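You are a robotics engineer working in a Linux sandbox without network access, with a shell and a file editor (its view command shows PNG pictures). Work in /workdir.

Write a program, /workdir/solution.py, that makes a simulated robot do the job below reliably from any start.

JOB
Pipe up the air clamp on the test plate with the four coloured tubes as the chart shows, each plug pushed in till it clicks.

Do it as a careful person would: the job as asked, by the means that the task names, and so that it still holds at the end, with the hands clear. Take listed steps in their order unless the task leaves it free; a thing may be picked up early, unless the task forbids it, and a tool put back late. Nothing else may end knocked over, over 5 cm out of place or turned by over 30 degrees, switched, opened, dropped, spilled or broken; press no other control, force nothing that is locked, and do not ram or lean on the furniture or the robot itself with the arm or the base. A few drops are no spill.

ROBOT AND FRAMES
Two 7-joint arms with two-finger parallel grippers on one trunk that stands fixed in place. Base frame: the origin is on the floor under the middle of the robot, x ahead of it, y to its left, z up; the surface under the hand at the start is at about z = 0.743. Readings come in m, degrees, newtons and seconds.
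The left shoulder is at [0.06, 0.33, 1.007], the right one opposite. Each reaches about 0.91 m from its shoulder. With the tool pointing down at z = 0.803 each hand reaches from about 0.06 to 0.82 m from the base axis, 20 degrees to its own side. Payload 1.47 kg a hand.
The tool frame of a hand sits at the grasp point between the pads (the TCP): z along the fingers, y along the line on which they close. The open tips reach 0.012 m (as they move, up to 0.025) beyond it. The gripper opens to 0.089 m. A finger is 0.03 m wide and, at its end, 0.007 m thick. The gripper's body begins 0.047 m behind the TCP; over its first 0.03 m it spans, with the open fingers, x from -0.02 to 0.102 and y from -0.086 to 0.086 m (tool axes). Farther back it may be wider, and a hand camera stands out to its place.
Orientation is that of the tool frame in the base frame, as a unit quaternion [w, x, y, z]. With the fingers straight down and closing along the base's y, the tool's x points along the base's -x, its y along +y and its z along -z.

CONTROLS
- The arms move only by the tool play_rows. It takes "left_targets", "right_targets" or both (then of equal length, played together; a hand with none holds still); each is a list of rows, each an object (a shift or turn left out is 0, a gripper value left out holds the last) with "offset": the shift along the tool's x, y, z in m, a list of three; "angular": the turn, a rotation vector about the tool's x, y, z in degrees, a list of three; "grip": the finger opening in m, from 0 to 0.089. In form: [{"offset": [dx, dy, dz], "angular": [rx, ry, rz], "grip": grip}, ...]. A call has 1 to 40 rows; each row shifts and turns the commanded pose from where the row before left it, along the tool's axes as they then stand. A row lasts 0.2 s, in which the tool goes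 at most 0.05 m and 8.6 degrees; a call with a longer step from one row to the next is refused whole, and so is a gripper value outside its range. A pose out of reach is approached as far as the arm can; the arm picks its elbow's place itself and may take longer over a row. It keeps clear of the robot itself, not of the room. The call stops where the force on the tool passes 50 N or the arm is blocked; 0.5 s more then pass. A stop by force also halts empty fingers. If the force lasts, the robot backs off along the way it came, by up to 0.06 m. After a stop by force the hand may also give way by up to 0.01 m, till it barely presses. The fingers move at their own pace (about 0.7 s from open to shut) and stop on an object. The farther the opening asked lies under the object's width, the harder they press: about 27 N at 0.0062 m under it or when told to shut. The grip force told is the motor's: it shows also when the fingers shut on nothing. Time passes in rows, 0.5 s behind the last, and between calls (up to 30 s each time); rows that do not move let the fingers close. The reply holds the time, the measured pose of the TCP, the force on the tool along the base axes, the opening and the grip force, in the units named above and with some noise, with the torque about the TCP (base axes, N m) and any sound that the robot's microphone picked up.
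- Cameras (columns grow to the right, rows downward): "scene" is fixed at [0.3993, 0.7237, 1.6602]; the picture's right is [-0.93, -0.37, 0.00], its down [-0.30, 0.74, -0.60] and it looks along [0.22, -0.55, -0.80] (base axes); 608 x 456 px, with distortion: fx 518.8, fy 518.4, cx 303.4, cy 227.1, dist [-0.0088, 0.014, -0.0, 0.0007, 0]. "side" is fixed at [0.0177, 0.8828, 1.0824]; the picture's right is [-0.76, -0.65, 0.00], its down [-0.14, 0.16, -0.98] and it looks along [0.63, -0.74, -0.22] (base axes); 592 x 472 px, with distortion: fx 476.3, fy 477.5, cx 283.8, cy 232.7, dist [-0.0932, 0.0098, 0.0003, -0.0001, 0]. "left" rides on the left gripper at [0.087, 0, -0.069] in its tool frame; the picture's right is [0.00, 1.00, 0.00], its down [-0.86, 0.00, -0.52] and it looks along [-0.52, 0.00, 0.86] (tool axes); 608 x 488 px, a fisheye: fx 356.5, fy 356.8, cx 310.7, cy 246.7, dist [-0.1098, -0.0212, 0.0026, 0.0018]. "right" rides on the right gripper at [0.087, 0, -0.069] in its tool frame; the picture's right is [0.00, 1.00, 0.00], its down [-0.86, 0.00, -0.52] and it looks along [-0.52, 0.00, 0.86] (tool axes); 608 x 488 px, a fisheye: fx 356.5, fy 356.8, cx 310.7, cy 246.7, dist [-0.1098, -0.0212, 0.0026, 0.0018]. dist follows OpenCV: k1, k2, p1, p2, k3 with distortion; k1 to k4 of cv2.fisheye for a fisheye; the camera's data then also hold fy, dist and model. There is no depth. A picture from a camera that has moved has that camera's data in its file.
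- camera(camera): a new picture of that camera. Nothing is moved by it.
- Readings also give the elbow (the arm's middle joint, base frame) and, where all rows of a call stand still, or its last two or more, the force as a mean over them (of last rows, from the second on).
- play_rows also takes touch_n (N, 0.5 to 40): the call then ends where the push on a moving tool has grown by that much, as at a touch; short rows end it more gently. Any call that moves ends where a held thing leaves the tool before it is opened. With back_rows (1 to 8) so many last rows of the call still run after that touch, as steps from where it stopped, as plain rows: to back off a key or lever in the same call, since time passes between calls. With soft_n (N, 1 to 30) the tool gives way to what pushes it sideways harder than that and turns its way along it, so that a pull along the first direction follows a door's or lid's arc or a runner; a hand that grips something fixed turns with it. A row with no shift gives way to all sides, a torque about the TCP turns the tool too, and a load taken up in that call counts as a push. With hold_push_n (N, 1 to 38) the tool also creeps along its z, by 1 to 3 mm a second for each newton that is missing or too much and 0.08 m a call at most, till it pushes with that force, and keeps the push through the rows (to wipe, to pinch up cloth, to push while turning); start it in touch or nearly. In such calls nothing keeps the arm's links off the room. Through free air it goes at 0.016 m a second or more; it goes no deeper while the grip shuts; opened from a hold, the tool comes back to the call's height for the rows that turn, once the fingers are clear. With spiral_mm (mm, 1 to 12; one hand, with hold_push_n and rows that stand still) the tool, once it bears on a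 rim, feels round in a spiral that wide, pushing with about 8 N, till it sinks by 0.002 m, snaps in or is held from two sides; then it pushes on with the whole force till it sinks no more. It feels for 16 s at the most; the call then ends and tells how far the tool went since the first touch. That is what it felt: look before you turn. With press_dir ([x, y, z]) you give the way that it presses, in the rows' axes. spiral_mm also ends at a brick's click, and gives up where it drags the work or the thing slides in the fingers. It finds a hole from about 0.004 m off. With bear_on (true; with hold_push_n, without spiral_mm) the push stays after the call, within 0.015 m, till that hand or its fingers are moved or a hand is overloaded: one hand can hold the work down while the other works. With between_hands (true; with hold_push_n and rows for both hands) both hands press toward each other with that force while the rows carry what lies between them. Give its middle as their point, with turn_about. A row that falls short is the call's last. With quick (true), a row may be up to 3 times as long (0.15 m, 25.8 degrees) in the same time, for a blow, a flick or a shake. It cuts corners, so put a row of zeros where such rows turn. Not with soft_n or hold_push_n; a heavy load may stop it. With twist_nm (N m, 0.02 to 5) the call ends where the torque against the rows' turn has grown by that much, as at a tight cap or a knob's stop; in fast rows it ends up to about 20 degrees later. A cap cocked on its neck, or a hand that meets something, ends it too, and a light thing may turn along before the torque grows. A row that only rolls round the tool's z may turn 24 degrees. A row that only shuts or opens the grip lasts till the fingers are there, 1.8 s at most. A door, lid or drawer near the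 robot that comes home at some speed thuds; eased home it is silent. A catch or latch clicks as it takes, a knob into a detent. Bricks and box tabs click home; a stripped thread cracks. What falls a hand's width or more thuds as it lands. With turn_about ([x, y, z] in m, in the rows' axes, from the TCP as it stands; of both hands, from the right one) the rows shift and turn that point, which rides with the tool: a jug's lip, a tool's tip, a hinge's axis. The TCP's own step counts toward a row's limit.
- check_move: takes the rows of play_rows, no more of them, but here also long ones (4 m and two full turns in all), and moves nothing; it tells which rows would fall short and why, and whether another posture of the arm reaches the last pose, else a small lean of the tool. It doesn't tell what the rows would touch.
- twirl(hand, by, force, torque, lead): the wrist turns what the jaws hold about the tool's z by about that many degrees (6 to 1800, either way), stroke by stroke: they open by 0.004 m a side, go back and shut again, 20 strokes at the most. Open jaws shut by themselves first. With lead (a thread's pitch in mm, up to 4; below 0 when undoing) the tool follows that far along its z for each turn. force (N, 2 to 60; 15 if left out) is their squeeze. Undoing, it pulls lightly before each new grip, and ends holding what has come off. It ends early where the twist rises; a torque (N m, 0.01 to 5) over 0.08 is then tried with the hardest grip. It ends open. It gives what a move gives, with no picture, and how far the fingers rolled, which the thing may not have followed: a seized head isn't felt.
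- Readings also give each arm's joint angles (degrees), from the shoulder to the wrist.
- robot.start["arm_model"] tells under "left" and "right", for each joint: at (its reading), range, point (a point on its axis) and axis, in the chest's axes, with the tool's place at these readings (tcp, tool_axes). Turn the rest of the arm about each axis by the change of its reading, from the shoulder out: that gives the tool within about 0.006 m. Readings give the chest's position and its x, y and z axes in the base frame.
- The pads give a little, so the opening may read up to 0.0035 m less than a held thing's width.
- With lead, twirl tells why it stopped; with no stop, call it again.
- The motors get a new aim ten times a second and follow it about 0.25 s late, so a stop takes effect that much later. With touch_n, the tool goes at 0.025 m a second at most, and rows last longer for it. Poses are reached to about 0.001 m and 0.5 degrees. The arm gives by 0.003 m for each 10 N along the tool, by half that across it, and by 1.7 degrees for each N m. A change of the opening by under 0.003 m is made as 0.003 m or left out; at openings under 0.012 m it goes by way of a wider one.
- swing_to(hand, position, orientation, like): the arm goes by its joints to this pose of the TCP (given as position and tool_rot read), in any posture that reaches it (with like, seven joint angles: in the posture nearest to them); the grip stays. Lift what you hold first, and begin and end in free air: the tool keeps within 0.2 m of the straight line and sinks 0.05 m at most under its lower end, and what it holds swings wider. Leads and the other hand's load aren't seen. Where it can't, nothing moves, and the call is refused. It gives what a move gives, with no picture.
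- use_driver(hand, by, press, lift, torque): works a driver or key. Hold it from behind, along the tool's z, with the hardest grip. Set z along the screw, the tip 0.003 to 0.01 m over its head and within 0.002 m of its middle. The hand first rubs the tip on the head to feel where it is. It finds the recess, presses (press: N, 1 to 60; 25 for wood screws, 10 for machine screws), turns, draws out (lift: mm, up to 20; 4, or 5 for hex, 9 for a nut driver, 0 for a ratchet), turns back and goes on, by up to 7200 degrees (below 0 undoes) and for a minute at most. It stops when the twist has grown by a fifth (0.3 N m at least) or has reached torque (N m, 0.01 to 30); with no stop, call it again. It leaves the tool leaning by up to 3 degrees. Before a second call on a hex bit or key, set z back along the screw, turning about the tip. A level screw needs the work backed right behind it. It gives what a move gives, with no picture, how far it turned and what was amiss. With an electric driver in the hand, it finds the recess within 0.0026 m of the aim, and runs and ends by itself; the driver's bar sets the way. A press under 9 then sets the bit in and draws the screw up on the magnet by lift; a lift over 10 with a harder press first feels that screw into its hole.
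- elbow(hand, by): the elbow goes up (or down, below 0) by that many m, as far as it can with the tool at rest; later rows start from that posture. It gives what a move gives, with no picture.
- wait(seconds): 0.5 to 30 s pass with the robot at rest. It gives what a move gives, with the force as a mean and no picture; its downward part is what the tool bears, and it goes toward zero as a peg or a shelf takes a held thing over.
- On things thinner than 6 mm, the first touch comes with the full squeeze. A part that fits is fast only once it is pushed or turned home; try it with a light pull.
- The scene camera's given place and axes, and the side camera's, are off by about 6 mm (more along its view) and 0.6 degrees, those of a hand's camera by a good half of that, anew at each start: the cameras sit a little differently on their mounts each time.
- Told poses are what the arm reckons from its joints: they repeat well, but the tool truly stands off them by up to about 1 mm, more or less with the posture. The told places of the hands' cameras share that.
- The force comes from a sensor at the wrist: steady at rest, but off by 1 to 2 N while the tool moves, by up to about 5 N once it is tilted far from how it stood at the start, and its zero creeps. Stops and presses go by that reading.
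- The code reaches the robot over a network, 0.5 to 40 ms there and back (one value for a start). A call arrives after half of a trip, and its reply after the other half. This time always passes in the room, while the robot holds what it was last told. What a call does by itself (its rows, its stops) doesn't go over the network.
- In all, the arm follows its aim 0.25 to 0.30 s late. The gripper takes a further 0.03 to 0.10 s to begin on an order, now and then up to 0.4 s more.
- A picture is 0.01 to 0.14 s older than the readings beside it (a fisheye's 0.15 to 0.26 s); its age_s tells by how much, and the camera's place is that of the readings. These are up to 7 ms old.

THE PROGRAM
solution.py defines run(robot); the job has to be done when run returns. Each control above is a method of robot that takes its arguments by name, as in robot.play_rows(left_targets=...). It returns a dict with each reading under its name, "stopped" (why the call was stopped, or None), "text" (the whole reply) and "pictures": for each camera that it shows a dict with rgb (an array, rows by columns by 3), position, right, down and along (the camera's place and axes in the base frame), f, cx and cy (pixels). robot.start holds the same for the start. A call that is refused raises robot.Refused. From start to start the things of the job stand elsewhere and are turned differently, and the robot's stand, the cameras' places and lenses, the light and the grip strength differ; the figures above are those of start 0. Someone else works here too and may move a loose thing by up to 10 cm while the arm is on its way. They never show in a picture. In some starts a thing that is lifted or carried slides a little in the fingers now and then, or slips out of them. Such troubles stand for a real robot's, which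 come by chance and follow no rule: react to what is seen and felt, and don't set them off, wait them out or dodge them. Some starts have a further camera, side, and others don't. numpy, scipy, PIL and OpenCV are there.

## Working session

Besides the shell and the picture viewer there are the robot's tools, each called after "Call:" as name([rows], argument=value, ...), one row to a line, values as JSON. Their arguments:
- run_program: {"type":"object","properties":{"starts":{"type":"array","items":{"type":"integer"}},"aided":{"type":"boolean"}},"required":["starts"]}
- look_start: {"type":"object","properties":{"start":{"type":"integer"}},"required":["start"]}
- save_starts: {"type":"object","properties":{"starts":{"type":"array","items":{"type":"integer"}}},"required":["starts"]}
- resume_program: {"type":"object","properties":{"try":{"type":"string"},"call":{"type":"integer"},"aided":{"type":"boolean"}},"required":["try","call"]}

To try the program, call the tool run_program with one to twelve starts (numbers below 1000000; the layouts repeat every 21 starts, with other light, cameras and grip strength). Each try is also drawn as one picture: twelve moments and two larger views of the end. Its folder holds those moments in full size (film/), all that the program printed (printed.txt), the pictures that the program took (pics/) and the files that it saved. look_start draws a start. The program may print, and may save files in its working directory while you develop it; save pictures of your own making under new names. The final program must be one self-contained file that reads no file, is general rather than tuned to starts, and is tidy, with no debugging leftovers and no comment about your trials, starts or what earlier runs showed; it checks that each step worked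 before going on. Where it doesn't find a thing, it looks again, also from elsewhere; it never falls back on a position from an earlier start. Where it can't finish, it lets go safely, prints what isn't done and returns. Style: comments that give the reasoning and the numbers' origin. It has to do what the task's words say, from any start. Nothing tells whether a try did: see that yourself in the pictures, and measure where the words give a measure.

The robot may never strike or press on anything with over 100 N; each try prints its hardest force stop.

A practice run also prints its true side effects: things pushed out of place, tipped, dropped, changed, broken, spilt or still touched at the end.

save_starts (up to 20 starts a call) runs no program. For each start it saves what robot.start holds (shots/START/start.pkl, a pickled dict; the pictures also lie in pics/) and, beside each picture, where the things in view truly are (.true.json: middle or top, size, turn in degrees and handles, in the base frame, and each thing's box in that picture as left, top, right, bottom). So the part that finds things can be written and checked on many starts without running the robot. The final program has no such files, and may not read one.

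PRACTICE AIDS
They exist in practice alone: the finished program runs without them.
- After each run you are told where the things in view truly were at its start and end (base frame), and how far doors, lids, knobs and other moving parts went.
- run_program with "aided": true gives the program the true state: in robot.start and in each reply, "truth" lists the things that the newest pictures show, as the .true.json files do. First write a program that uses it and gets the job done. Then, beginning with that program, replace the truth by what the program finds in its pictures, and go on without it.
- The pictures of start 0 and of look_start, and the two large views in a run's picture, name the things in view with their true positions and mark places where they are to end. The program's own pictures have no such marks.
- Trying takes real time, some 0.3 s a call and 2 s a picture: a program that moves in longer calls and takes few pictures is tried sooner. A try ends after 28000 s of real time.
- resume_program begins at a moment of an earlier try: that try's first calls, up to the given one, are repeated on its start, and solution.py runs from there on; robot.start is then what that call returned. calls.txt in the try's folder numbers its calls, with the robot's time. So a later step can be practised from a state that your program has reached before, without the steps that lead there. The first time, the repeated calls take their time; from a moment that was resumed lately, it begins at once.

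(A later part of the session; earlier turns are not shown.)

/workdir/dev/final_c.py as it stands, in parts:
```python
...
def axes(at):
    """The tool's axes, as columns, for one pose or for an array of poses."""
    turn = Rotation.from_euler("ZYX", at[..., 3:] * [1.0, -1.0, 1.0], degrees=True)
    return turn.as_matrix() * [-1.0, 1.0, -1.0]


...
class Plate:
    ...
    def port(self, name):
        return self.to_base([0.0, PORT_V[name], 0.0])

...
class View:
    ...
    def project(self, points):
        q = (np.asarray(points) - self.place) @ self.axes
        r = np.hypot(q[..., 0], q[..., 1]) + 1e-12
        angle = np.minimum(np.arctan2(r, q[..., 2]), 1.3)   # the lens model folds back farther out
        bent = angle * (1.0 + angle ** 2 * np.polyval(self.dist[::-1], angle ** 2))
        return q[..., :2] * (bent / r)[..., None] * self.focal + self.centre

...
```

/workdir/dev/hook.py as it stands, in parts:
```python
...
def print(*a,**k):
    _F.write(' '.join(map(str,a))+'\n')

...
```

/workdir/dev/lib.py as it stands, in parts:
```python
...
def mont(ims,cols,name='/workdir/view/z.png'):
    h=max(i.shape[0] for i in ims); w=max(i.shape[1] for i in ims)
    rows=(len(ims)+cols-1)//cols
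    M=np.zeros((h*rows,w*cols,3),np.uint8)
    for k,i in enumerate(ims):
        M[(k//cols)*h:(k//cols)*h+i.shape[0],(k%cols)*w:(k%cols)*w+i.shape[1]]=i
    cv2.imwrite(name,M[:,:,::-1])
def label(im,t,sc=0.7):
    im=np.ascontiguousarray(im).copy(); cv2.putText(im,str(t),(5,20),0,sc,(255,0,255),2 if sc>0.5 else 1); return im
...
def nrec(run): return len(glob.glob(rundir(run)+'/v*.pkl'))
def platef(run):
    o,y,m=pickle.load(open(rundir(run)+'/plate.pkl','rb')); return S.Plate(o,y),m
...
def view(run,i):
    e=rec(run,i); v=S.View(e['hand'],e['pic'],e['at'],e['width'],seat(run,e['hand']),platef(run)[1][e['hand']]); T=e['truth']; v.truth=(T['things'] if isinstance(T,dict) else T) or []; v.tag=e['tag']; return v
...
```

Call:
run_program(starts=[5003,17011,40208,77777,123456,250001,333334,480019,600613,712345,888887,999998])

```text
start 5003: the program ran to its end; ended at 582 s after 344 calls; force stops 0; side effects: none; picture: runs/036_start5003/film.png
truly, at the start (base frame, m): yellow air tube middle [0.59, -0.149, 0.75]; yellow plug middle [0.592, 0.008, 0.752], turned -4.0 degrees; yellow plug middle [0.565, -0.304, 0.752], turned 174.0 degrees; blue air tube middle [0.738, 0.322, 0.75]; blue plug middle [0.853, 0.436, 0.747], turned 136.0 degrees; blue plug middle [0.637, 0.194, 0.753], turned -51.0 degrees; red air tube middle [0.616, -0.123, 0.75]; red plug middle [0.611, 0.109, 0.752], turned 0.0 degrees; red plug middle [0.597, -0.354, 0.752], turned 173.0 degrees; green air tube middle [0.652, 0.373, 0.751]; green plug middle [0.697, 0.523, 0.753], turned 167.0 degrees; green plug middle [0.633, 0.217, 0.752], turned -11.0 degrees
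truly, at the end (base frame, m): yellow air tube middle [0.624, 0.338, 0.775]; yellow plug middle [0.702, 0.275, 0.79], turned 95.0 degrees; yellow plug middle [0.702, 0.39, 0.79], turned 91.0 degrees; blue air tube middle [0.622, 0.168, 0.776]; blue plug middle [0.702, 0.1, 0.79], turned 93.0 degrees; blue plug middle [0.702, 0.225, 0.79], turned 91.0 degrees; red air tube middle [0.613, -0.11, 0.776]; red plug middle [0.702, 0.05, 0.79], turned -90.0 degrees; red plug middle [0.702, -0.269, 0.79], turned -107.0 degrees; green air tube middle [0.619, -0.055, 0.786]; green plug middle [0.702, 0.0, 0.79], turned 90.0 degrees; green plug middle [0.702, -0.111, 0.79], turned 90.0 degrees; piping chart middle [0.953, 0.129, 0.873], turned -90.0 degrees
the chart shows yellow from M to G, blue from OUT to P, red from A to NOSE, green from B to REAR
left hand: blue tube at [0.653 0.21  0.749] to a better place
  that failed: another tube is too near the blue tube at [0.652 0.209 0.749]
left hand: green plug at [0.696 0.519 0.753] to B
right hand: green plug at [ 0.393 -0.012  0.747] to REAR
right hand: yellow tube at [ 0.601 -0.152  0.749] to a better place
right hand: red plug at [ 0.598 -0.354  0.753] to NOSE
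left hand: red plug at [0.447 0.078 0.747] to A
left hand: blue tube at [0.653 0.208 0.749] to a better place
left hand: yellow plug at [0.534 0.175 0.753] to G
left hand: yellow plug at [0.399 0.235 0.747] to M
left hand: blue plug at [0.602 0.452 0.753] to P
left hand: blue plug at [0.38  0.146 0.747] to OUT
done: all eight plugs clicked in

start 17011: the program ran to its end; ended at 601 s after 351 calls; force stops 0; side effects: none; picture: runs/036_start17011/film.png
truly, at the start (base frame, m): yellow air tube middle [0.504, -0.222, 0.75]; yellow plug middle [0.499, -0.065, 0.752], turned -1.0 degrees; yellow plug middle [0.487, -0.379, 0.752], turned 177.0 degrees; blue air tube middle [0.582, 0.233, 0.753]; blue plug middle [0.51, 0.378, 0.752], turned 24.0 degrees; blue plug middle [0.626, 0.078, 0.752], turned -161.0 degrees; red air tube middle [0.615, -0.213, 0.75]; red plug middle [0.564, 0.014, 0.752], turned 12.0 degrees; red plug middle [0.643, -0.443, 0.752], turned -175.0 degrees; green air tube middle [0.568, 0.234, 0.75]; green plug middle [0.619, 0.384, 0.752], turned -27.0 degrees; green plug middle [0.521, 0.083, 0.752], turned 171.0 degrees
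truly, at the end (base frame, m): yellow air tube middle [0.569, 0.281, 0.784]; yellow plug middle [0.652, 0.225, 0.79], turned -85.0 degrees; yellow plug middle [0.652, 0.34, 0.79], turned -82.0 degrees; blue air tube middle [0.567, 0.113, 0.784]; blue plug middle [0.652, 0.175, 0.79], turned 93.0 degrees; blue plug middle [0.652, 0.05, 0.79], turned 88.0 degrees; red air tube middle [0.559, -0.159, 0.778]; red plug middle [0.652, -0.319, 0.79], turned -76.0 degrees; red plug middle [0.652, 0.0, 0.79], turned 90.0 degrees; green air tube middle [0.571, -0.102, 0.777]; green plug middle [0.652, -0.049, 0.79], turned 90.0 degrees; green plug middle [0.652, -0.161, 0.79], turned -103.0 degrees
the chart shows yellow from M to G, blue from OUT to P, red from A to NOSE, green from B to REAR
left hand: yellow plug at [ 0.499 -0.067  0.753] to G
left hand: yellow plug at [0.343 0.208 0.747] to M
right hand: green plug at [0.522 0.084 0.753] to REAR
left hand: green plug at [ 0.343 -0.127  0.747] to B
right hand: red plug at [0.564 0.013 0.753] to NOSE
left hand: red plug at [ 0.331 -0.034  0.747] to A
  that failed: the fingers came down on something beside the red plug at [ 0.328 -0.03   0.737]
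right hand: red tube at [ 0.388 -0.119  0.743] to a better place
left hand: red plug at [0.405 0.009 0.747] to A
left hand: blue tube at [0.566 0.157 0.749] to a better place
left hand: blue plug at [0.472 0.107 0.753] to OUT
right hand: blue plug at [0.332 0.128 0.747] to P
done: all eight plugs clicked in

start 40208: the program ran to its end; ended at 680 s after 402 calls; force stops 0; side effects: none; picture: runs/036_start40208/film.png
truly, at the start (base frame, m): yellow air tube middle [0.631, -0.166, 0.753]; yellow plug middle [0.656, -0.01, 0.752], turned -15.0 degrees; yellow plug middle [0.588, -0.318, 0.753], turned 169.0 degrees; blue air tube middle [0.577, 0.219, 0.75]; blue plug middle [0.577, 0.381, 0.752], turned -3.0 degrees; blue plug middle [0.554, 0.058, 0.752], turned 175.0 degrees; red air tube middle [0.651, -0.179, 0.75]; red plug middle [0.59, 0.044, 0.752], turned 20.0 degrees; red plug middle [0.674, -0.409, 0.752], turned 86.0 degrees; green air tube middle [0.676, 0.29, 0.75]; green plug middle [0.709, 0.443, 0.752], turned -15.0 degrees; green plug middle [0.622, 0.142, 0.752], turned 163.0 degrees
truly, at the end (base frame, m): yellow air tube middle [0.619, 0.281, 0.782]; yellow plug middle [0.702, 0.225, 0.79], turned -84.0 degrees; yellow plug middle [0.702, 0.34, 0.79], turned 95.0 degrees; blue air tube middle [0.618, 0.112, 0.782]; blue plug middle [0.702, 0.05, 0.79], turned -84.0 degrees; blue plug middle [0.702, 0.175, 0.79], turned 115.0 degrees; red air tube middle [0.61, -0.16, 0.774]; red plug middle [0.702, -0.319, 0.79], turned -76.0 degrees; red plug middle [0.702, 0.0, 0.79], turned 90.0 degrees; green air tube middle [0.619, -0.105, 0.782]; green plug middle [0.702, -0.161, 0.79], turned 80.0 degrees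; green plug middle [0.702, -0.05, 0.79], turned 47.0 degrees
the chart shows yellow from M to G, blue from OUT to P, red from A to NOSE, green from B to REAR
left hand: green tube at [0.643 0.2   0.75 ] to a better place
right hand: yellow tube at [ 0.634 -0.186  0.75 ] to a better place
left hand: green tube at [0.645 0.275 0.75 ] to a better place
left hand: green tube at [0.601 0.275 0.75 ] to a better place
left hand: yellow plug at [0.569 0.002 0.753] to G
left hand: yellow plug at [0.392 0.221 0.747] to M
right hand: green plug at [ 0.53  -0.321  0.753] to B
right hand: green plug at [ 0.395 -0.059  0.747] to REAR
pressing REAR again
right hand: red plug at [0.59  0.042 0.753] to NOSE
left hand: red plug at [ 0.385 -0.031  0.747] to A
  that failed: the fingers came down on something beside the red plug at [ 0.38  -0.028  0.739]
right hand: red tube at [ 0.437 -0.107  0.744] to a better place
left hand: red plug at [0.456 0.01  0.747] to A
left hand: blue plug at [0.579 0.379 0.753] to P
left hand: blue plug at [0.383 0.085 0.747] to OUT
done: all eight plugs clicked in

start 77777: the program ran to its end; ended at 769 s after 435 calls; force stops 0; side effects: none; picture: runs/036_start77777/film.png
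truly, at the start (base frame, m): yellow air tube middle [0.631, -0.166, 0.753]; yellow plug middle [0.656, -0.01, 0.752], turned -15.0 degrees; yellow plug middle [0.588, -0.318, 0.753], turned 169.0 degrees; blue air tube middle [0.577, 0.219, 0.75]; blue plug middle [0.577, 0.381, 0.752], turned -3.0 degrees; blue plug middle [0.554, 0.058, 0.752], turned 175.0 degrees; red air tube middle [0.651, -0.179, 0.75]; red plug middle [0.59, 0.044, 0.752], turned 20.0 degrees; red plug middle [0.674, -0.409, 0.752], turned 86.0 degrees; green air tube middle [0.676, 0.29, 0.75]; green plug middle [0.709, 0.443, 0.752], turned -15.0 degrees; green plug middle [0.622, 0.142, 0.752], turned 163.0 degrees
truly, at the end (base frame, m): yellow air tube middle [0.622, 0.287, 0.776]; yellow plug middle [0.702, 0.225, 0.79], turned 93.0 degrees; yellow plug middle [0.702, 0.34, 0.79], turned 90.0 degrees; blue air tube middle [0.618, 0.112, 0.781]; blue plug middle [0.702, 0.05, 0.79], turned -81.0 degrees; blue plug middle [0.702, 0.175, 0.79], turned 100.0 degrees; red air tube middle [0.613, -0.159, 0.77]; red plug middle [0.702, 0.0, 0.79], turned -86.0 degrees; red plug middle [0.702, -0.319, 0.79], turned -174.0 degrees; green air tube middle [0.624, -0.112, 0.776]; green plug middle [0.702, -0.05, 0.789], turned -79.0 degrees; green plug middle [0.702, -0.161, 0.79], turned -89.0 degrees
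the chart shows yellow from M to G, blue from OUT to P, red from A to NOSE, green from B to REAR
left hand: green tube at [0.643 0.199 0.749] to a better place
right hand: yellow tube at [ 0.635 -0.185  0.749] to a better place
left hand: green tube at [0.646 0.278 0.749] to a better place
left hand: green tube at [0.613 0.273 0.749] to a better place
right hand: red tube at [ 0.654 -0.138  0.749] to a better place
right hand: red tube at [ 0.644 -0.338  0.749] to a better place
left hand: green tube at [0.588 0.13  0.749] to a better place
left hand: yellow plug at [ 0.549 -0.     0.752] to G
left hand: yellow plug at [0.394 0.212 0.746] to M
right hand: red plug at [ 0.598 -0.411  0.752] to NOSE
left hand: red plug at [0.472 0.035 0.746] to A
right hand: green plug at [ 0.624 -0.265  0.752] to B
  that failed: the fingers came down on something beside the green plug at [ 0.624 -0.266  0.752]
right hand: green plug at [0.573 0.045 0.752] to B
right hand: green plug at [ 0.394 -0.069  0.746] to REAR
left hand: blue plug at [0.552 0.368 0.752] to P
left hand: blue plug at [0.382 0.085 0.746] to OUT
pressing NOSE again
done: all eight plugs clicked in

start 123456: the program ran to its end; ended at 631 s after 347 calls; force stops 0; side effects: none; picture: runs/036_start123456/film.png
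truly, at the start (base frame, m): yellow air tube middle [0.611, -0.133, 0.75]; yellow plug middle [0.647, 0.019, 0.752], turned -16.0 degrees; yellow plug middle [0.553, -0.28, 0.752], turned 162.0 degrees; blue air tube middle [0.581, 0.234, 0.75]; blue plug middle [0.563, 0.395, 0.752], turned 3.0 degrees; blue plug middle [0.576, 0.071, 0.752], turned -179.0 degrees; red air tube middle [0.681, -0.107, 0.75]; red plug middle [0.682, 0.125, 0.752], turned -1.0 degrees; red plug middle [0.656, -0.338, 0.752], turned 172.0 degrees; green air tube middle [0.633, 0.29, 0.75]; green plug middle [0.608, 0.446, 0.752], turned 6.0 degrees; green plug middle [0.635, 0.133, 0.752], turned -176.0 degrees
truly, at the end (base frame, m): yellow air tube middle [0.619, 0.331, 0.785]; yellow plug middle [0.702, 0.275, 0.79], turned -90.0 degrees; yellow plug middle [0.702, 0.39, 0.79], turned 11.0 degrees; blue air tube middle [0.622, 0.167, 0.772]; blue plug middle [0.702, 0.225, 0.79], turned 90.0 degrees; blue plug middle [0.702, 0.1, 0.79], turned -127.0 degrees; red air tube middle [0.612, -0.11, 0.779]; red plug middle [0.702, 0.05, 0.79], turned -92.0 degrees; red plug middle [0.702, -0.269, 0.79], turned 102.0 degrees; green air tube middle [0.621, -0.058, 0.778]; green plug middle [0.702, 0.0, 0.79], turned -80.0 degrees; green plug middle [0.702, -0.111, 0.79], turned -87.0 degrees; piping chart middle [0.933, -0.077, 0.873], turned -88.0 degrees
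the chart shows yellow from M to G, blue from OUT to P, red from A to NOSE, green from B to REAR
right hand: yellow tube at [ 0.62  -0.146  0.75 ] to a better place
left hand: red tube at [ 0.691 -0.057  0.75 ] to a better place
left hand: yellow plug at [0.564 0.041 0.753] to G
left hand: yellow plug at [0.393 0.262 0.747] to M
left hand: blue plug at [0.564 0.394 0.753] to P
  that failed: another tube is too near the blue plug at [0.564 0.394 0.753]
left hand: blue plug at [0.576 0.073 0.753] to P
left hand: blue plug at [0.382 0.152 0.747] to OUT
right hand: red tube at [ 0.607 -0.099  0.75 ] to a better place
left hand: green plug at [0.609 0.445 0.753] to B
right hand: green plug at [ 0.394 -0.038  0.747] to REAR
right hand: red plug at [ 0.6   -0.399  0.753] to NOSE
left hand: red plug at [0.472 0.089 0.747] to A
done: all eight plugs clicked in

start 250001: the program ran to its end; ended at 696 s after 406 calls; force stops 0; side effects: none; picture: runs/036_start250001/film.png
truly, at the start (base frame, m): yellow air tube middle [0.628, -0.204, 0.752]; yellow plug middle [0.653, -0.049, 0.759], turned -165.0 degrees; yellow plug middle [0.626, -0.361, 0.752], turned -6.0 degrees; blue air tube middle [0.618, 0.148, 0.75]; blue plug middle [0.645, 0.308, 0.752], turned -13.0 degrees; blue plug middle [0.575, -0.009, 0.752], turned 168.0 degrees; red air tube middle [0.683, -0.202, 0.75]; red plug middle [0.639, 0.025, 0.753], turned 21.0 degrees; red plug middle [0.698, -0.434, 0.752], turned -175.0 degrees; green air tube middle [0.657, 0.288, 0.756]; green plug middle [0.539, 0.391, 0.752], turned 51.0 degrees; green plug middle [0.792, 0.207, 0.752], turned -123.0 degrees
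truly, at the end (base frame, m): yellow air tube middle [0.621, 0.236, 0.78]; yellow plug middle [0.702, 0.175, 0.79], turned 90.0 degrees; yellow plug middle [0.702, 0.29, 0.79], turned 88.0 degrees; blue air tube middle [0.618, 0.064, 0.781]; blue plug middle [0.702, 0.125, 0.79], turned 91.0 degrees; blue plug middle [0.702, 0.0, 0.79], turned 89.0 degrees; red air tube middle [0.612, -0.21, 0.776]; red plug middle [0.702, -0.05, 0.79], turned -63.0 degrees; red plug middle [0.702, -0.369, 0.79], turned -91.0 degrees; green air tube middle [0.622, -0.158, 0.775]; green plug middle [0.702, -0.211, 0.79], turned 92.0 degrees; green plug middle [0.702, -0.1, 0.79], turned 89.0 degrees; piping chart middle [0.93, 0.043, 0.873], turned -93.0 degrees
the chart shows yellow from M to G, blue from OUT to P, red from A to NOSE, green from B to REAR
right hand: yellow tube at [ 0.616 -0.206  0.749] to a better place
left hand: green tube at [0.61  0.321 0.749] to a better place
left hand: yellow plug at [ 0.607 -0.069  0.753] to G
left hand: yellow plug at [0.398 0.135 0.747] to M
right hand: red tube at [ 0.687 -0.159  0.749] to a better place
right hand: green plug at [ 0.559 -0.154  0.753] to B
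right hand: green plug at [ 0.394 -0.081  0.747] to REAR
right hand: red plug at [0.626 0.026 0.753] to A
right hand: red plug at [ 0.471 -0.409  0.747] to NOSE
  that failed: a move was stopped: stopped in row 6 (right hand): the held thing left the tool; the commanded pose is now the measured one
right hand: red tube at [ 0.476 -0.355  0.743] to a better place
right hand: red plug at [ 0.434 -0.386  0.747] to NOSE
right hand: blue plug at [ 0.575 -0.007  0.753] to P
  that failed: a move was stopped: stopped in row 3 (right hand): the held thing left the tool; the commanded pose is now the measured one
left hand: blue tube at [0.627 0.145 0.749] to a better place
left hand: blue plug at [0.526 0.18  0.753] to OUT
right hand: blue plug at [0.411 0.033 0.747] to P
done: all eight plugs clicked in

start 333334: the program ran to its end; ended at 511 s after 302 calls; force stops 0; side effects: none; picture: runs/036_start333334/film.png
truly, at the start (base frame, m): yellow air tube middle [0.504, -0.222, 0.75]; yellow plug middle [0.499, -0.065, 0.752], turned -1.0 degrees; yellow plug middle [0.487, -0.379, 0.752], turned 177.0 degrees; blue air tube middle [0.582, 0.233, 0.753]; blue plug middle [0.51, 0.378, 0.752], turned 24.0 degrees; blue plug middle [0.626, 0.078, 0.752], turned -161.0 degrees; red air tube middle [0.615, -0.213, 0.75]; red plug middle [0.564, 0.014, 0.752], turned 12.0 degrees; red plug middle [0.643, -0.443, 0.752], turned -175.0 degrees; green air tube middle [0.568, 0.234, 0.75]; green plug middle [0.619, 0.384, 0.752], turned -27.0 degrees; green plug middle [0.521, 0.083, 0.752], turned 171.0 degrees; piping chart middle [0.926, 0.09, 0.873], turned -92.0 degrees
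truly, at the end (base frame, m): yellow air tube middle [0.569, 0.281, 0.784]; yellow plug middle [0.652, 0.225, 0.79], turned 83.0 degrees; yellow plug middle [0.651, 0.34, 0.79], turned 46.0 degrees; blue air tube middle [0.568, 0.113, 0.782]; blue plug middle [0.652, 0.175, 0.79], turned 95.0 degrees; blue plug middle [0.652, 0.05, 0.789], turned 85.0 degrees; red air tube middle [0.562, -0.162, 0.769]; red plug middle [0.652, -0.319, 0.79], turned -80.0 degrees; red plug middle [0.652, 0.0, 0.79], turned 93.0 degrees; green air tube middle [0.571, -0.102, 0.777]; green plug middle [0.652, -0.05, 0.79], turned 83.0 degrees; green plug middle [0.652, -0.161, 0.79], turned -100.0 degrees
the chart shows yellow from M to G, blue from OUT to P, red from A to NOSE, green from B to REAR
right hand: red plug at [0.564 0.013 0.752] to NOSE
left hand: red plug at [0.377 0.003 0.746] to A
right hand: green plug at [0.521 0.084 0.752] to REAR
left hand: green plug at [ 0.34  -0.151  0.746] to B
left hand: blue plug at [0.481 0.326 0.752] to OUT
right hand: blue plug at [0.331 0.121 0.746] to P
left hand: yellow plug at [ 0.484 -0.075  0.752] to G
left hand: yellow plug at [0.347 0.156 0.746] to M
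done: all eight plugs clicked in

start 480019: the program ran to its end; ended at 537 s after 335 calls; force stops 0; side effects: none; picture: runs/036_start480019/film.png
truly, at the start (base frame, m): yellow air tube middle [0.504, -0.222, 0.75]; yellow plug middle [0.499, -0.065, 0.752], turned -1.0 degrees; yellow plug middle [0.487, -0.379, 0.752], turned 177.0 degrees; blue air tube middle [0.582, 0.233, 0.753]; blue plug middle [0.51, 0.378, 0.752], turned 24.0 degrees; blue plug middle [0.626, 0.078, 0.752], turned -161.0 degrees; red air tube middle [0.615, -0.213, 0.75]; red plug middle [0.564, 0.014, 0.752], turned 12.0 degrees; red plug middle [0.643, -0.443, 0.752], turned -175.0 degrees; green air tube middle [0.568, 0.234, 0.75]; green plug middle [0.619, 0.384, 0.752], turned -27.0 degrees; green plug middle [0.521, 0.083, 0.752], turned 171.0 degrees
truly, at the end (base frame, m): yellow air tube middle [0.569, 0.281, 0.784]; yellow plug middle [0.652, 0.225, 0.79], turned 14.0 degrees; yellow plug middle [0.652, 0.34, 0.79], turned 79.0 degrees; blue air tube middle [0.568, 0.113, 0.783]; blue plug middle [0.652, 0.175, 0.79], turned 92.0 degrees; blue plug middle [0.652, 0.05, 0.79], turned 89.0 degrees; red air tube middle [0.562, -0.161, 0.77]; red plug middle [0.652, -0.319, 0.79], turned 64.0 degrees; red plug middle [0.652, 0.0, 0.79], turned 93.0 degrees; green air tube middle [0.571, -0.103, 0.778]; green plug middle [0.652, -0.05, 0.79], turned 80.0 degrees; green plug middle [0.652, -0.161, 0.79], turned -97.0 degrees
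the chart shows yellow from M to G, blue from OUT to P, red from A to NOSE, green from B to REAR
right hand: red plug at [0.564 0.013 0.752] to NOSE
left hand: red plug at [ 0.337 -0.026  0.746] to A
  that failed: the fingers came down on something beside the red plug at [ 0.335 -0.024  0.74 ]
right hand: red tube at [ 0.392 -0.112  0.743] to a better place
left hand: red plug at [0.406 0.011 0.746] to A
right hand: green plug at [0.521 0.083 0.752] to REAR
left hand: green plug at [ 0.341 -0.137  0.746] to B
left hand: blue plug at [0.492 0.329 0.752] to OUT
right hand: blue plug at [0.331 0.134 0.746] to P
left hand: yellow plug at [ 0.485 -0.074  0.752] to G
left hand: yellow plug at [0.343 0.181 0.746] to M
done: all eight plugs clicked in

start 600613: the program ran to its end; ended at 639 s after 367 calls; force stops 0; side effects: none; picture: runs/036_start600613/film.png
truly, at the start (base frame, m): yellow air tube middle [0.557, -0.22, 0.75]; yellow plug middle [0.497, -0.075, 0.752], turned 19.0 degrees; yellow plug middle [0.595, -0.373, 0.752], turned -163.0 degrees; blue air tube middle [0.526, 0.164, 0.75]; blue plug middle [0.519, 0.326, 0.752], turned -1.0 degrees; blue plug middle [0.51, 0.003, 0.752], turned 177.0 degrees; red air tube middle [0.627, -0.227, 0.75]; red plug middle [0.588, 0.002, 0.752], turned 9.0 degrees; red plug middle [0.643, -0.458, 0.752], turned -178.0 degrees; green air tube middle [0.611, 0.227, 0.75]; green plug middle [0.574, 0.379, 0.752], turned 10.0 degrees; green plug middle [0.626, 0.07, 0.752], turned -171.0 degrees
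truly, at the end (base frame, m): yellow air tube middle [0.569, 0.231, 0.783]; yellow plug middle [0.652, 0.175, 0.79], turned -12.0 degrees; yellow plug middle [0.652, 0.29, 0.79], turned 85.0 degrees; blue air tube middle [0.568, 0.062, 0.781]; blue plug middle [0.652, 0.125, 0.79], turned 58.0 degrees; blue plug middle [0.652, 0.0, 0.79], turned -93.0 degrees; red air tube middle [0.563, -0.21, 0.776]; red plug middle [0.652, -0.05, 0.79], turned -91.0 degrees; red plug middle [0.652, -0.369, 0.79], turned 102.0 degrees; green air tube middle [0.573, -0.159, 0.774]; green plug middle [0.652, -0.1, 0.79], turned -66.0 degrees; green plug middle [0.652, -0.212, 0.79], turned 87.0 degrees
the chart shows yellow from M to G, blue from OUT to P, red from A to NOSE, green from B to REAR
left hand: yellow plug at [ 0.496 -0.075  0.752] to G
left hand: yellow plug at [0.343 0.13  0.746] to M
left hand: green plug at [0.573 0.379 0.752] to B
right hand: green plug at [ 0.344 -0.075  0.746] to REAR
left hand: red tube at [ 0.622 -0.152  0.749] to a better place
right hand: red plug at [0.536 0.007 0.752] to NOSE
  that failed: the fingers came down on something beside the red plug at [0.537 0.006 0.752]
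right hand: red tube at [ 0.59  -0.341  0.749] to a better place
left hand: blue plug at [0.518 0.326 0.752] to OUT
right hand: blue plug at [0.331 0.07  0.746] to P
  that failed: the fingers came down on something beside the blue plug at [0.329 0.068 0.74 ]
left hand: blue tube at [0.411 0.081 0.743] to a better place
right hand: blue plug at [ 0.374 -0.029  0.746] to P
right hand: red plug at [ 0.565 -0.451  0.752] to NOSE
left hand: red plug at [ 0.358 -0.047  0.746] to A
done: all eight plugs clicked in

start 712345: the program ran to its end; ended at 938 s after 472 calls; force stops 0; side effects: none; picture: runs/036_start712345/film.png
truly, at the start (base frame, m): yellow air tube middle [0.65, -0.177, 0.75]; yellow plug middle [0.638, -0.02, 0.752], turned 1.0 degrees; yellow plug middle [0.638, -0.334, 0.752], turned 179.0 degrees; blue air tube middle [0.639, 0.119, 0.755]; blue plug middle [0.802, 0.123, 0.753], turned -95.0 degrees; blue plug middle [0.476, 0.123, 0.747], turned 104.0 degrees; red air tube middle [0.58, -0.197, 0.75]; red plug middle [0.599, 0.035, 0.752], turned -6.0 degrees; red plug middle [0.538, -0.425, 0.752], turned 168.0 degrees; green air tube middle [0.566, 0.282, 0.75]; green plug middle [0.519, 0.432, 0.752], turned 12.0 degrees; green plug middle [0.598, 0.127, 0.752], turned -163.0 degrees
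truly, at the end (base frame, m): yellow air tube middle [0.62, 0.283, 0.78]; yellow plug middle [0.702, 0.34, 0.79], turned 89.0 degrees; yellow plug middle [0.702, 0.225, 0.79], turned 89.0 degrees; blue air tube middle [0.623, 0.116, 0.772]; blue plug middle [0.702, 0.175, 0.79], turned -60.0 degrees; blue plug middle [0.702, 0.05, 0.79], turned 178.0 degrees; red air tube middle [0.613, -0.16, 0.775]; red plug middle [0.702, 0.0, 0.79], turned -91.0 degrees; red plug middle [0.702, -0.319, 0.79], turned -114.0 degrees; green air tube middle [0.619, -0.105, 0.782]; green plug middle [0.702, -0.161, 0.79], turned 89.0 degrees; green plug middle [0.702, -0.05, 0.79], turned 108.0 degrees; piping chart middle [0.932, 0.036, 0.873], turned -93.0 degrees
the chart shows yellow from M to G, blue from OUT to P, red from A to NOSE, green from B to REAR
left hand: green tube at [0.578 0.282 0.75 ] to a better place
left hand: yellow plug at [ 0.64  -0.02   0.754] to G
  that failed: the yellow plug at [ 0.639 -0.018  0.749] cannot be taken as it lies
right hand: yellow tube at [ 0.659 -0.199  0.75 ] to a better place
left hand: blue tube at [0.67  0.107 0.75 ] to a better place
left hand: blue plug at [0.597 0.406 0.754] to P
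  that failed: the blue plug at [0.597 0.409 0.749] cannot be taken as it lies
left hand: blue plug at [0.589 0.085 0.754] to P
  that failed: the blue plug at [0.589 0.083 0.749] cannot be taken as it lies
left hand: yellow plug at [ 0.625 -0.023  0.754] to G
  that failed: the yellow plug at [ 0.624 -0.024  0.751] cannot be taken as it lies
left hand: blue plug at [0.597 0.405 0.754] to P
left hand: blue plug at [0.383 0.097 0.748] to OUT
right hand: yellow tube at [ 0.61  -0.159  0.75 ] to a better place
left hand: yellow plug at [0.554 0.211 0.754] to G
  that failed: the yellow plug at [0.554 0.213 0.752] cannot be taken as it lies
left hand: yellow plug at [ 0.574 -0.103  0.754] to G
  that failed: another tube is too near the yellow plug at [ 0.571 -0.104  0.751]
right hand: green plug at [ 0.55  -0.214  0.754] to B
  that failed: another tube is too near the green plug at [ 0.549 -0.216  0.753]
right hand: green tube at [ 0.529 -0.054  0.75 ] to a better place
right hand: green plug at [ 0.542 -0.095  0.754] to B
right hand: green plug at [ 0.395 -0.059  0.748] to REAR
right hand: red plug at [ 0.539 -0.423  0.754] to NOSE
left hand: red plug at [0.475 0.044 0.748] to A
left hand: yellow plug at [0.539 0.209 0.754] to G
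  that failed: the plug left the fingers or the hand was blocked during the push
left hand: yellow plug at [0.395 0.183 0.748] to G
left hand: yellow plug at [0.393 0.203 0.748] to M
done: all eight plugs clicked in

start 888887: the program ran to its end; ended at 768 s after 441 calls; force stops 0; side effects: none; picture: runs/036_start888887/film.png
truly, at the start (base frame, m): yellow air tube middle [0.639, -0.332, 0.752]; yellow plug middle [0.569, -0.193, 0.753], turned -117.0 degrees; yellow plug middle [0.672, -0.485, 0.752], turned 13.0 degrees; blue air tube middle [0.636, 0.019, 0.753]; blue plug middle [0.554, 0.157, 0.752], turned 29.0 degrees; blue plug middle [0.687, -0.135, 0.752], turned -159.0 degrees; red air tube middle [0.607, -0.313, 0.75]; red plug middle [0.571, -0.083, 0.752], turned 9.0 degrees; red plug middle [0.619, -0.545, 0.752], turned 176.0 degrees; green air tube middle [0.629, 0.116, 0.75]; green plug middle [0.605, 0.269, 0.752], turned 11.0 degrees; green plug middle [0.605, -0.036, 0.752], turned 167.0 degrees
truly, at the end (base frame, m): yellow air tube middle [0.621, 0.135, 0.778]; yellow plug middle [0.702, 0.075, 0.79], turned 91.0 degrees; yellow plug middle [0.702, 0.19, 0.79], turned 90.0 degrees; blue air tube middle [0.619, -0.039, 0.781]; blue plug middle [0.702, 0.025, 0.79], turned -95.0 degrees; blue plug middle [0.702, -0.1, 0.79], turned -90.0 degrees; red air tube middle [0.609, -0.311, 0.785]; red plug middle [0.701, -0.15, 0.79], turned -97.0 degrees; red plug middle [0.702, -0.469, 0.79], turned 88.0 degrees; green air tube middle [0.617, -0.254, 0.781]; green plug middle [0.701, -0.311, 0.79], turned -87.0 degrees; green plug middle [0.7, -0.2, 0.79], turned -102.0 degrees; piping chart middle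 [0.938, -0.152, 0.873], turned -87.0 degrees
the chart shows yellow from M to G, blue from OUT to P, red from A to NOSE, green from B to REAR
left hand: blue plug at [0.555 0.156 0.752] to OUT
right hand: blue plug at [ 0.383 -0.014  0.746] to P
right hand: yellow tube at [ 0.655 -0.337  0.749] to a better place
right hand: yellow tube at [ 0.589 -0.28   0.749] to a better place
right hand: green plug at [ 0.628 -0.039  0.752] to B
right hand: green plug at [ 0.411 -0.088  0.746] to REAR
left hand: yellow plug at [ 0.517 -0.039  0.752] to G
  that failed: another tube is too near the yellow plug at [ 0.518 -0.038  0.752]
right hand: yellow plug at [ 0.481 -0.351  0.746] to a better place
left hand: yellow plug at [ 0.518 -0.039  0.752] to G
  that failed: another tube is too near the yellow plug at [ 0.518 -0.038  0.752]
right hand: red plug at [0.516 0.05  0.752] to A
right hand: red plug at [ 0.477 -0.476  0.746] to NOSE
  that failed: the red plug at [ 0.477 -0.475  0.746] cannot be taken as it lies
right hand: red tube at [ 0.478 -0.41   0.743] to a better place
  that failed: the red tube at [ 0.478 -0.41   0.743] is gone or out of reach
right hand: red tube at [ 0.476 -0.446  0.743] to a better place
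  that failed: the red tube at [ 0.476 -0.446  0.743] is gone or out of reach
right hand: red tube at [ 0.516 -0.227  0.749] to a better place
right hand: red tube at [ 0.545 -0.188  0.749] to a better place
right hand: red plug at [ 0.467 -0.493  0.746] to NOSE
right hand: yellow tube at [ 0.503 -0.174  0.749] to a better place
left hand: yellow plug at [0.504 0.262 0.752] to G
left hand: yellow plug at [0.392 0.094 0.746] to M
done: all eight plugs clicked in

start 999998: the program ran to its end; ended at 632 s after 371 calls; force stops 0; side effects: none; picture: runs/036_start999998/film.png
truly, at the start (base frame, m): yellow air tube middle [0.639, -0.332, 0.752]; yellow plug middle [0.569, -0.193, 0.753], turned -117.0 degrees; yellow plug middle [0.672, -0.485, 0.752], turned 13.0 degrees; blue air tube middle [0.636, 0.019, 0.753]; blue plug middle [0.554, 0.157, 0.752], turned 29.0 degrees; blue plug middle [0.687, -0.135, 0.752], turned -159.0 degrees; red air tube middle [0.607, -0.313, 0.75]; red plug middle [0.571, -0.083, 0.752], turned 9.0 degrees; red plug middle [0.619, -0.545, 0.752], turned 176.0 degrees; green air tube middle [0.629, 0.116, 0.75]; green plug middle [0.605, 0.269, 0.752], turned 11.0 degrees; green plug middle [0.605, -0.036, 0.752], turned 167.0 degrees
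truly, at the end (base frame, m): yellow air tube middle [0.619, 0.131, 0.782]; yellow plug middle [0.702, 0.075, 0.79], turned -85.0 degrees; yellow plug middle [0.702, 0.19, 0.79], turned 108.0 degrees; blue air tube middle [0.62, -0.041, 0.779]; blue plug middle [0.702, 0.025, 0.79], turned -94.0 degrees; blue plug middle [0.702, -0.1, 0.79], turned -89.0 degrees; red air tube middle [0.608, -0.309, 0.783]; red plug middle [0.702, -0.15, 0.79], turned -90.0 degrees; red plug middle [0.702, -0.469, 0.789], turned -90.0 degrees; green air tube middle [0.62, -0.255, 0.78]; green plug middle [0.702, -0.311, 0.79], turned -93.0 degrees; green plug middle [0.702, -0.2, 0.79], turned -98.0 degrees; piping chart middle [0.938, -0.152, 0.873], turned -87.0 degrees
the chart shows yellow from M to G, blue from OUT to P, red from A to NOSE, green from B to REAR
left hand: blue plug at [0.554 0.157 0.752] to OUT
right hand: blue plug at [ 0.382 -0.012  0.746] to P
right hand: yellow tube at [ 0.608 -0.254  0.749] to a better place
  that failed: another tube is too near the yellow tube at [ 0.613 -0.264  0.749]
right hand: yellow tube at [ 0.655 -0.339  0.749] to a better place
right hand: yellow tube at [ 0.595 -0.333  0.749] to a better place
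right hand: green plug at [ 0.635 -0.04   0.752] to B
right hand: red plug at [ 0.377 -0.052  0.746] to NOSE
  that failed: the fingers came down on something beside the red plug at [ 0.371 -0.057  0.727]
right hand: red tube at [0.506 0.108 0.749] to a better place
right hand: green plug at [ 0.426 -0.065  0.746] to REAR
left hand: yellow plug at [0.594 0.254 0.752] to G
left hand: yellow plug at [0.394 0.09  0.746] to M
right hand: red plug at [ 0.526 -0.202  0.752] to A
right hand: red plug at [ 0.447 -0.485  0.746] to NOSE
done: all eight plugs clicked in
```

```bash
cd /workdir; ls runs/036_start888887 | head; ls runs/036_start888887/pics | wc -l; head -5 runs/036_start888887/calls.txt | cut -c1-300; grep -c . runs/036_start888887/calls.txt; grep -n -i "heard\|snap\|pop" runs/036_start888887/calls.txt | cut -c1-260 | head -40; ls dev
```

```text
calls.txt
film
film.png
pics
printed.txt
solution.py
190
1 2.0 s play_rows
2 2.0 s camera
3 2.0 s camera
4 3.9 s play_rows
5 3.9 s camera
441
a.py
base.py
build.sh
ch.py
charts.py
conv.py
drops.py
e1.py
e10.py
e11.py
e12.py
e13.py
e14.py
e15.py
e16.py
e17.py
e18.py
e2.py
e3.py
e4.py
e5.py
e6.py
e7.py
e8.py
e9.py
ed.py
ed28.py
ed29.py
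exp_common.py
final_a.py
final_b.py
final_c.py
hook.py
ins.py
last.py
lays.py
lib.py
mont.py
ov.py
post.py
rec1.py
sh2.py
show.py
src_bak_018
src_bak_022
src_bak_027
steps.sh
sub.py
t.py
t1.py
t2.py
t3.py
t4.py
t5.py
t6.py
truths.py
u1.py
u2.py
u3.py
u4.py
u5.py
u6.py
u7.py
vlog.py
w1.py
w2.py
w3.py
w4.py
w5.py
w6.py
x1.py
x2.py
x3.py
x4.py
x5.py
x6.py
x7.py
x8.py
z1.py
```

```bash
cd /workdir; cat dev/hook.py; cat dev/build.sh; cat dev/conv.py; cat dev/lib.py | head -60
```

```text
# ---- development logging
import pickle as _pk
_LOG=[]; _TAG=['']
_F=open('dbg.txt','w',buffering=1)
def print(*a,**k):
    _F.write(' '.join(map(str,a))+'\n')

_look=Rig.look
def _look2(self,hand):
    v=_look(self,hand)
    pic=dict(self.now['pictures'][hand]); 
    _pk.dump(dict(hand=hand,pic=pic,at=v.at,mount=self.mounts[hand],tag=_TAG[0],truth=self.now.get('truth'),t=self.now.get('t'),width=self.now[hand+'_width']),open('v%03d.pkl'%len(_LOG),'wb'))
    print('   [pic %d %s %s t=%.1f]'%(len(_LOG),hand,_TAG[0],self.now.get('t',0)))
    _LOG.append(1)
    return v
Rig.look=_look2
_call=Rig.call
def _call2(self,tool,**a):
    r=_call(self,tool,**a)
    if tool not in('camera','check_move'):
        hs=[h for h in HANDS if h+'_targets' in a or a.get('hand')==h]
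        ex=[l for l in r['text'].split('\n') if not l.startswith(('t:','left_','right_','chest','left joints allow','right joints allow','stops so far','stopped in','truth'))]
        print('   t%.1f %s'%(r.get('t',0),tool[:4]),*['%s %s w%.4f F%s J%s'%(h[0],np.r_[self.at(h)[:3].round(4),self.at(h)[3:].round(1)].tolist(),self.now[h+'_width'],self.now[h+'_wrist_force'],[round(j) for j in self.now[h+'_joint angles']]) for h in hs],(r['stopped'] or '')[:80],str(ex)[:300] if ex else '')
    return r
Rig.call=_call2
np.set_printoptions(suppress=True,precision=4,linewidth=200)
_survey=survey
def survey(rig):
    plate,casts=_survey(rig)
    _pk.dump((plate.origin,plate.yaw,rig.mounts),open('plate.pkl','wb')); _pk.dump(casts,open('casts.pkl','wb'))
    print('plate',plate.origin,plate.yaw)
    return plate,casts
_take=Job.take
def _take2(self,hand,hold,grasp):
    print("hold", hold, round(hold.yaw), round(hold.pitch), round(hold.quality, 2))
    return _take(self,hand,hold,grasp)
Job.take=_take2
_ins=Job.insert; _PORT=['']
def _ins2(self,hand,colour,port,in_hand,lean):
    _PORT[0]=port; c=_ins(self,hand,colour,port,in_hand,lean); print("inserted",port,c); return c
Job.insert=_ins2
_held=held_plug
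def held_plug(view,colour,in_hand):
    p=_held(view,colour,in_hand)
    print("port",_PORT[0],(((p.point-view.at[:3])@axes(view.at)-in_hand)*1000).round(1),round(p.pitch,1),round(p.quality,2),(in_hand-IN_HAND).round(4))
    return p
_run=run
def run(robot):
    import traceback,builtins
    try: _run(robot)
    except Exception:
        print(traceback.format_exc())
    builtins.print(''.join(l for l in open('dbg.txt') if not l.startswith(('   ','port ','hold ','left hand','right hand','plate')) and ' True' not in l)[-1000:])
#!/bin/bash
cd /workdir
if [ "$1" = final ]; then cat src/p*.py > solution.py; else cat src/p*.py dev/hook.py $1 > solution.py; fi
python3 -m py_compile solution.py && wc -l solution.py
# turn an unaided run's pics into the dev log format
from lib import *
from scipy.spatial.transform import Rotation
SEAT=np.array([0.087,0,-0.069]); SA=np.array([[0,-0.856,-0.517],[1,0,0],[0,-0.517,0.856]])
def conv(r):
    d=rundir(r); fs=[f for f in sorted(glob.glob(d+'/pics/*.png'),key=lambda f:int(os.path.basename(f).split('_')[0])) if not os.path.basename(f).startswith('000')]
    calls=[l.split() for l in open(d+'/calls.txt')]; cams=[c for c in calls if c[-1]=='camera']
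    assert len(cams)==len(fs),(len(cams),len(fs))
    V=[]
    for k,(f,c) in enumerate(zip(fs,cams)):
        hand=f[:-4].split('_')[-1]; pic={a:(np.array(b) if isinstance(b,list) else b) for a,b in json.load(open(f[:-4]+'.json')).items()}
        pic['rgb']=np.ascontiguousarray(cv2.imread(f)[:,:,::-1])
        T=Rotation.from_matrix(np.array([pic['right'],pic['down'],pic['along']]).T).as_matrix()@Rotation.from_matrix(SA).as_matrix().T
        p=pic['position']-T@SEAT; yaw,pitch,roll=Rotation.from_matrix(T*[-1,1,-1]).as_euler('ZYX',degrees=True)
        near=S.bearing(p-S.shoulder(hand))+180; at=S.pose(p,near+S.wrap(yaw-near),-pitch,roll)
        pickle.dump(dict(hand=hand,pic=pic,at=at,mount=None,tag=c[0],truth=None,t=float(c[1]),width=0.026),open(f'{d}/v{k:03d}.pkl','wb'))
        if k<10: V.append(S.View(hand,pic,at,0.026,S.camera_seat(pic,at),np.zeros(6)))
    pl=S.find_plate(V[:2]) or S.find_plate(V[:4]); m={h:np.zeros(6) for h in S.HANDS}
    for w in (0.016,0.005): pl,m,n=S.adjust(V,pl,m,w)
    pickle.dump((pl.origin,pl.yaw,m),open(d+'/plate.pkl','wb'))
    pickle.dump({h:S.colour_cast([v for v in V if v.hand==h],pl) for h in S.HANDS},open(d+'/casts.pkl','wb'))
    print(r,pl.origin,pl.yaw,n)
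for r in sys.argv[1:]: conv(r)
import sys,glob,json,pickle,os,types,numpy as np,cv2
np.set_printoptions(suppress=True,precision=4,linewidth=170)
def source(): return ''.join(open(f).read() for f in sorted(glob.glob('/workdir/src/p*.py')))
S=types.ModuleType('S'); open('/tmp/_sol.py','w').write(source()); exec(compile(source(),'/tmp/_sol.py','exec'),S.__dict__)
def load(s): return pickle.load(open(f'/workdir/shots/{s}/start.pkl','rb'))
def mont(ims,cols,name='/workdir/view/z.png'):
    h=max(i.shape[0] for i in ims); w=max(i.shape[1] for i in ims)
    rows=(len(ims)+cols-1)//cols
    M=np.zeros((h*rows,w*cols,3),np.uint8)
    for k,i in enumerate(ims):
        M[(k//cols)*h:(k//cols)*h+i.shape[0],(k%cols)*w:(k%cols)*w+i.shape[1]]=i
    cv2.imwrite(name,M[:,:,::-1])
def label(im,t,sc=0.7):
    im=np.ascontiguousarray(im).copy(); cv2.putText(im,str(t),(5,20),0,sc,(255,0,255),2 if sc>0.5 else 1); return im
def rundir(run):
    g=sorted(glob.glob(f'/workdir/runs/{run}')) or sorted(glob.glob(f'/workdir/runs/*_start{run}')); return g[-1]
def rec(run,i): return pickle.load(open(f'{rundir(run)}/v{i:03d}.pkl','rb'))
def nrec(run): return len(glob.glob(rundir(run)+'/v*.pkl'))
def platef(run):
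    o,y,m=pickle.load(open(rundir(run)+'/plate.pkl','rb')); return S.Plate(o,y),m
import functools
@functools.lru_cache(None)
def seat(run,h):
    e=next(e for e in (rec(run,i) for i in range(nrec(run))) if e['hand']==h); return S.camera_seat(e['pic'],e['at'])
def view(run,i):
    e=rec(run,i); v=S.View(e['hand'],e['pic'],e['at'],e['width'],seat(run,e['hand']),platef(run)[1][e['hand']]); T=e['truth']; v.truth=(T['things'] if isinstance(T,dict) else T) or []; v.tag=e['tag']; return v
def overlay(v,p,k=4,half=0.04):
    c=v.project(p.point); n=int(half*v.focal[0]/np.linalg.norm(p.point-v.place)); k=150/n
    M=np.array([[k,0,150-k*c[0]],[0,k,150-k*c[1]]]); im=cv2.warpAffine(v.rgb,M,(300,300),flags=cv2.INTER_CUBIC)
    px=(np.mgrid[0:300,0:300][::-1].reshape(2,-1).T-150)/k+c
    for part in (S.STUB,S.SLEEVE,S.COLLAR,S.STEM):
        d=S.outline_distance(v,px,p.point,p.axis,part).reshape(300,300); im[abs(d)*k<0.5]=(255,0,255)
    return im
```

```bash
cd /workdir/dev; python3 conv.py 036_start888887 036_start712345; cat > q1.py <<'E'
from lib import *
run='036_start888887'; pl,m=platef(run)
ims=[]
for i in range(nrec(run)):
    v=view(run,i); p=pl.port('B')
    d=np.linalg.norm(p-v.place); px=v.project(p[None])[0]
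    if 40<px[0]<570 and 40<px[1]<450 and (p-v.place)@pl.axes[0]>0.03 and d<0.42 and i>16:
        c=v.project((p-0.012*pl.axes[0])[None])[0]; n=0.04*v.focal[0]/d; k=100/n
        M=np.array([[k,0,100-k*c[0]],[0,k,100-k*c[1]]]); im=cv2.warpAffine(v.rgb,M,(200,200),flags=cv2.INTER_CUBIC)
        ims.append(label(im,f'{i} c{v.tag} {v.hand[0]}',0.5))
print(len(ims)); mont(ims[:48],8)
E
python3 q1.py; cat ../runs/036_start888887/printed.txt | head -12
```

```text
036_start888887 [ 0.7087 -0.1497  0.7907] 0.06246680246491798 {'left': 16, 'right': 20}
036_start712345 [0.7099 0.0005 0.7921] -0.12645641627623372 {'left': 22, 'right': 19}
28
the chart shows yellow from M to G, blue from OUT to P, red from A to NOSE, green from B to REAR
left hand: blue plug at [0.555 0.156 0.752] to OUT
right hand: blue plug at [ 0.383 -0.014  0.746] to P
right hand: yellow tube at [ 0.655 -0.337  0.749] to a better place
right hand: yellow tube at [ 0.589 -0.28   0.749] to a better place
right hand: green plug at [ 0.628 -0.039  0.752] to B
right hand: green plug at [ 0.411 -0.088  0.746] to REAR
left hand: yellow plug at [ 0.517 -0.039  0.752] to G
  that failed: another tube is too near the yellow plug at [ 0.518 -0.038  0.752]
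right hand: yellow plug at [ 0.481 -0.351  0.746] to a better place
left hand: yellow plug at [ 0.518 -0.039  0.752] to G
  that failed: another tube is too near the yellow plug at [ 0.518 -0.038  0.752]
```

View /workdir/view/z.png

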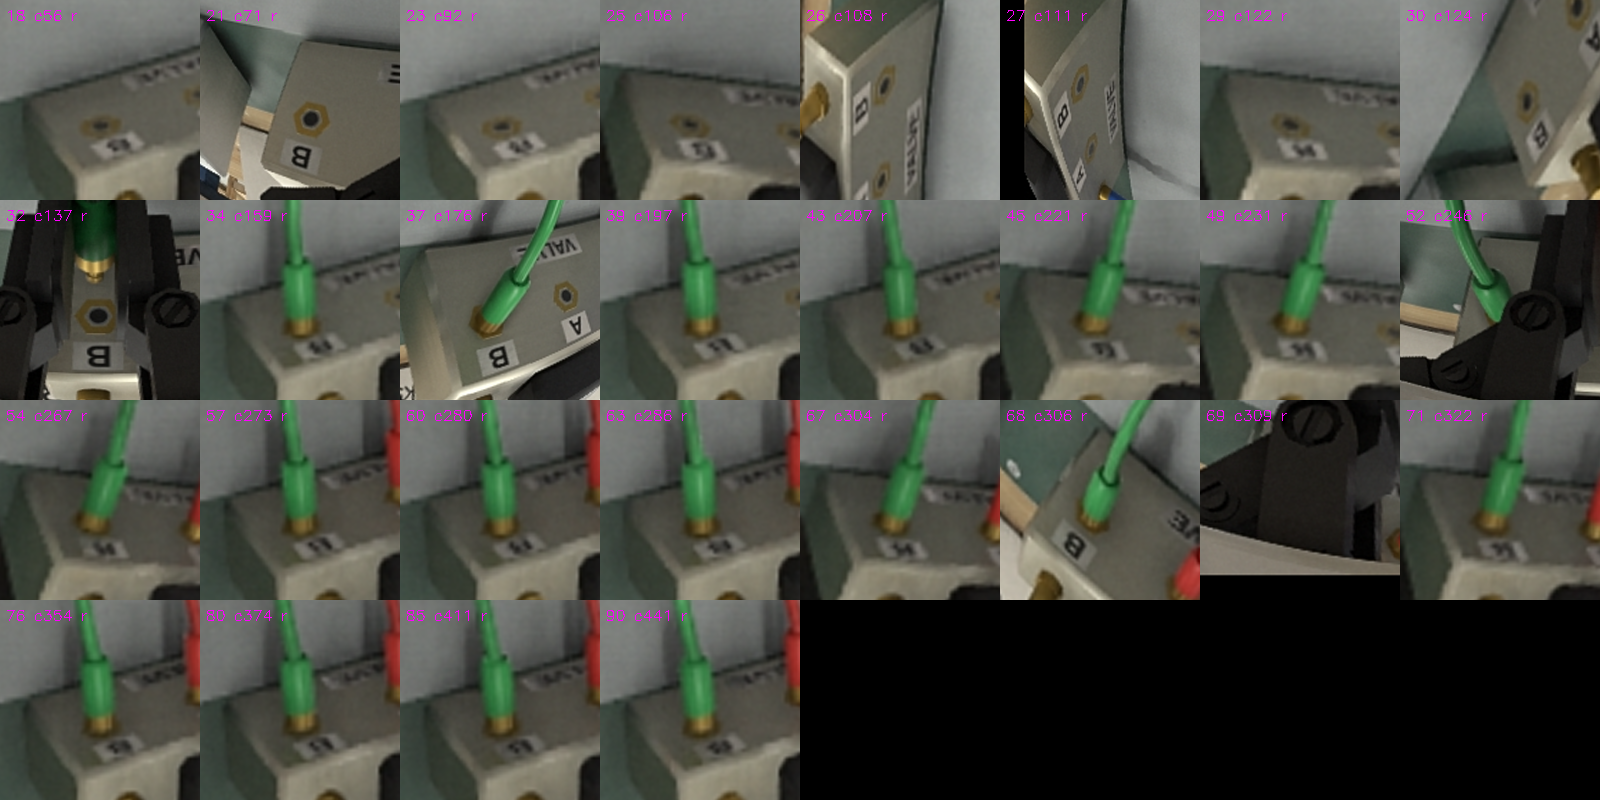

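```bash
cd /workdir; cat dev/e18.py | head -50; tail -3 runs/036_start888887/calls.txt; grep -l "pop" dev/e*.py
```

```text
def run(robot):
    import builtins
    rig=Rig(robot)
    builtins.print(rig.at('left').round(3),rig.width('left'))
    robot.camera(camera='scene'); robot.camera(camera='left')
    for k in range(3):
        robot.wait(seconds=0.5); robot.camera(camera='scene')
439 767.9 s play_rows
440 768.0 s camera
441 768.0 s camera
dev/e10.py
```

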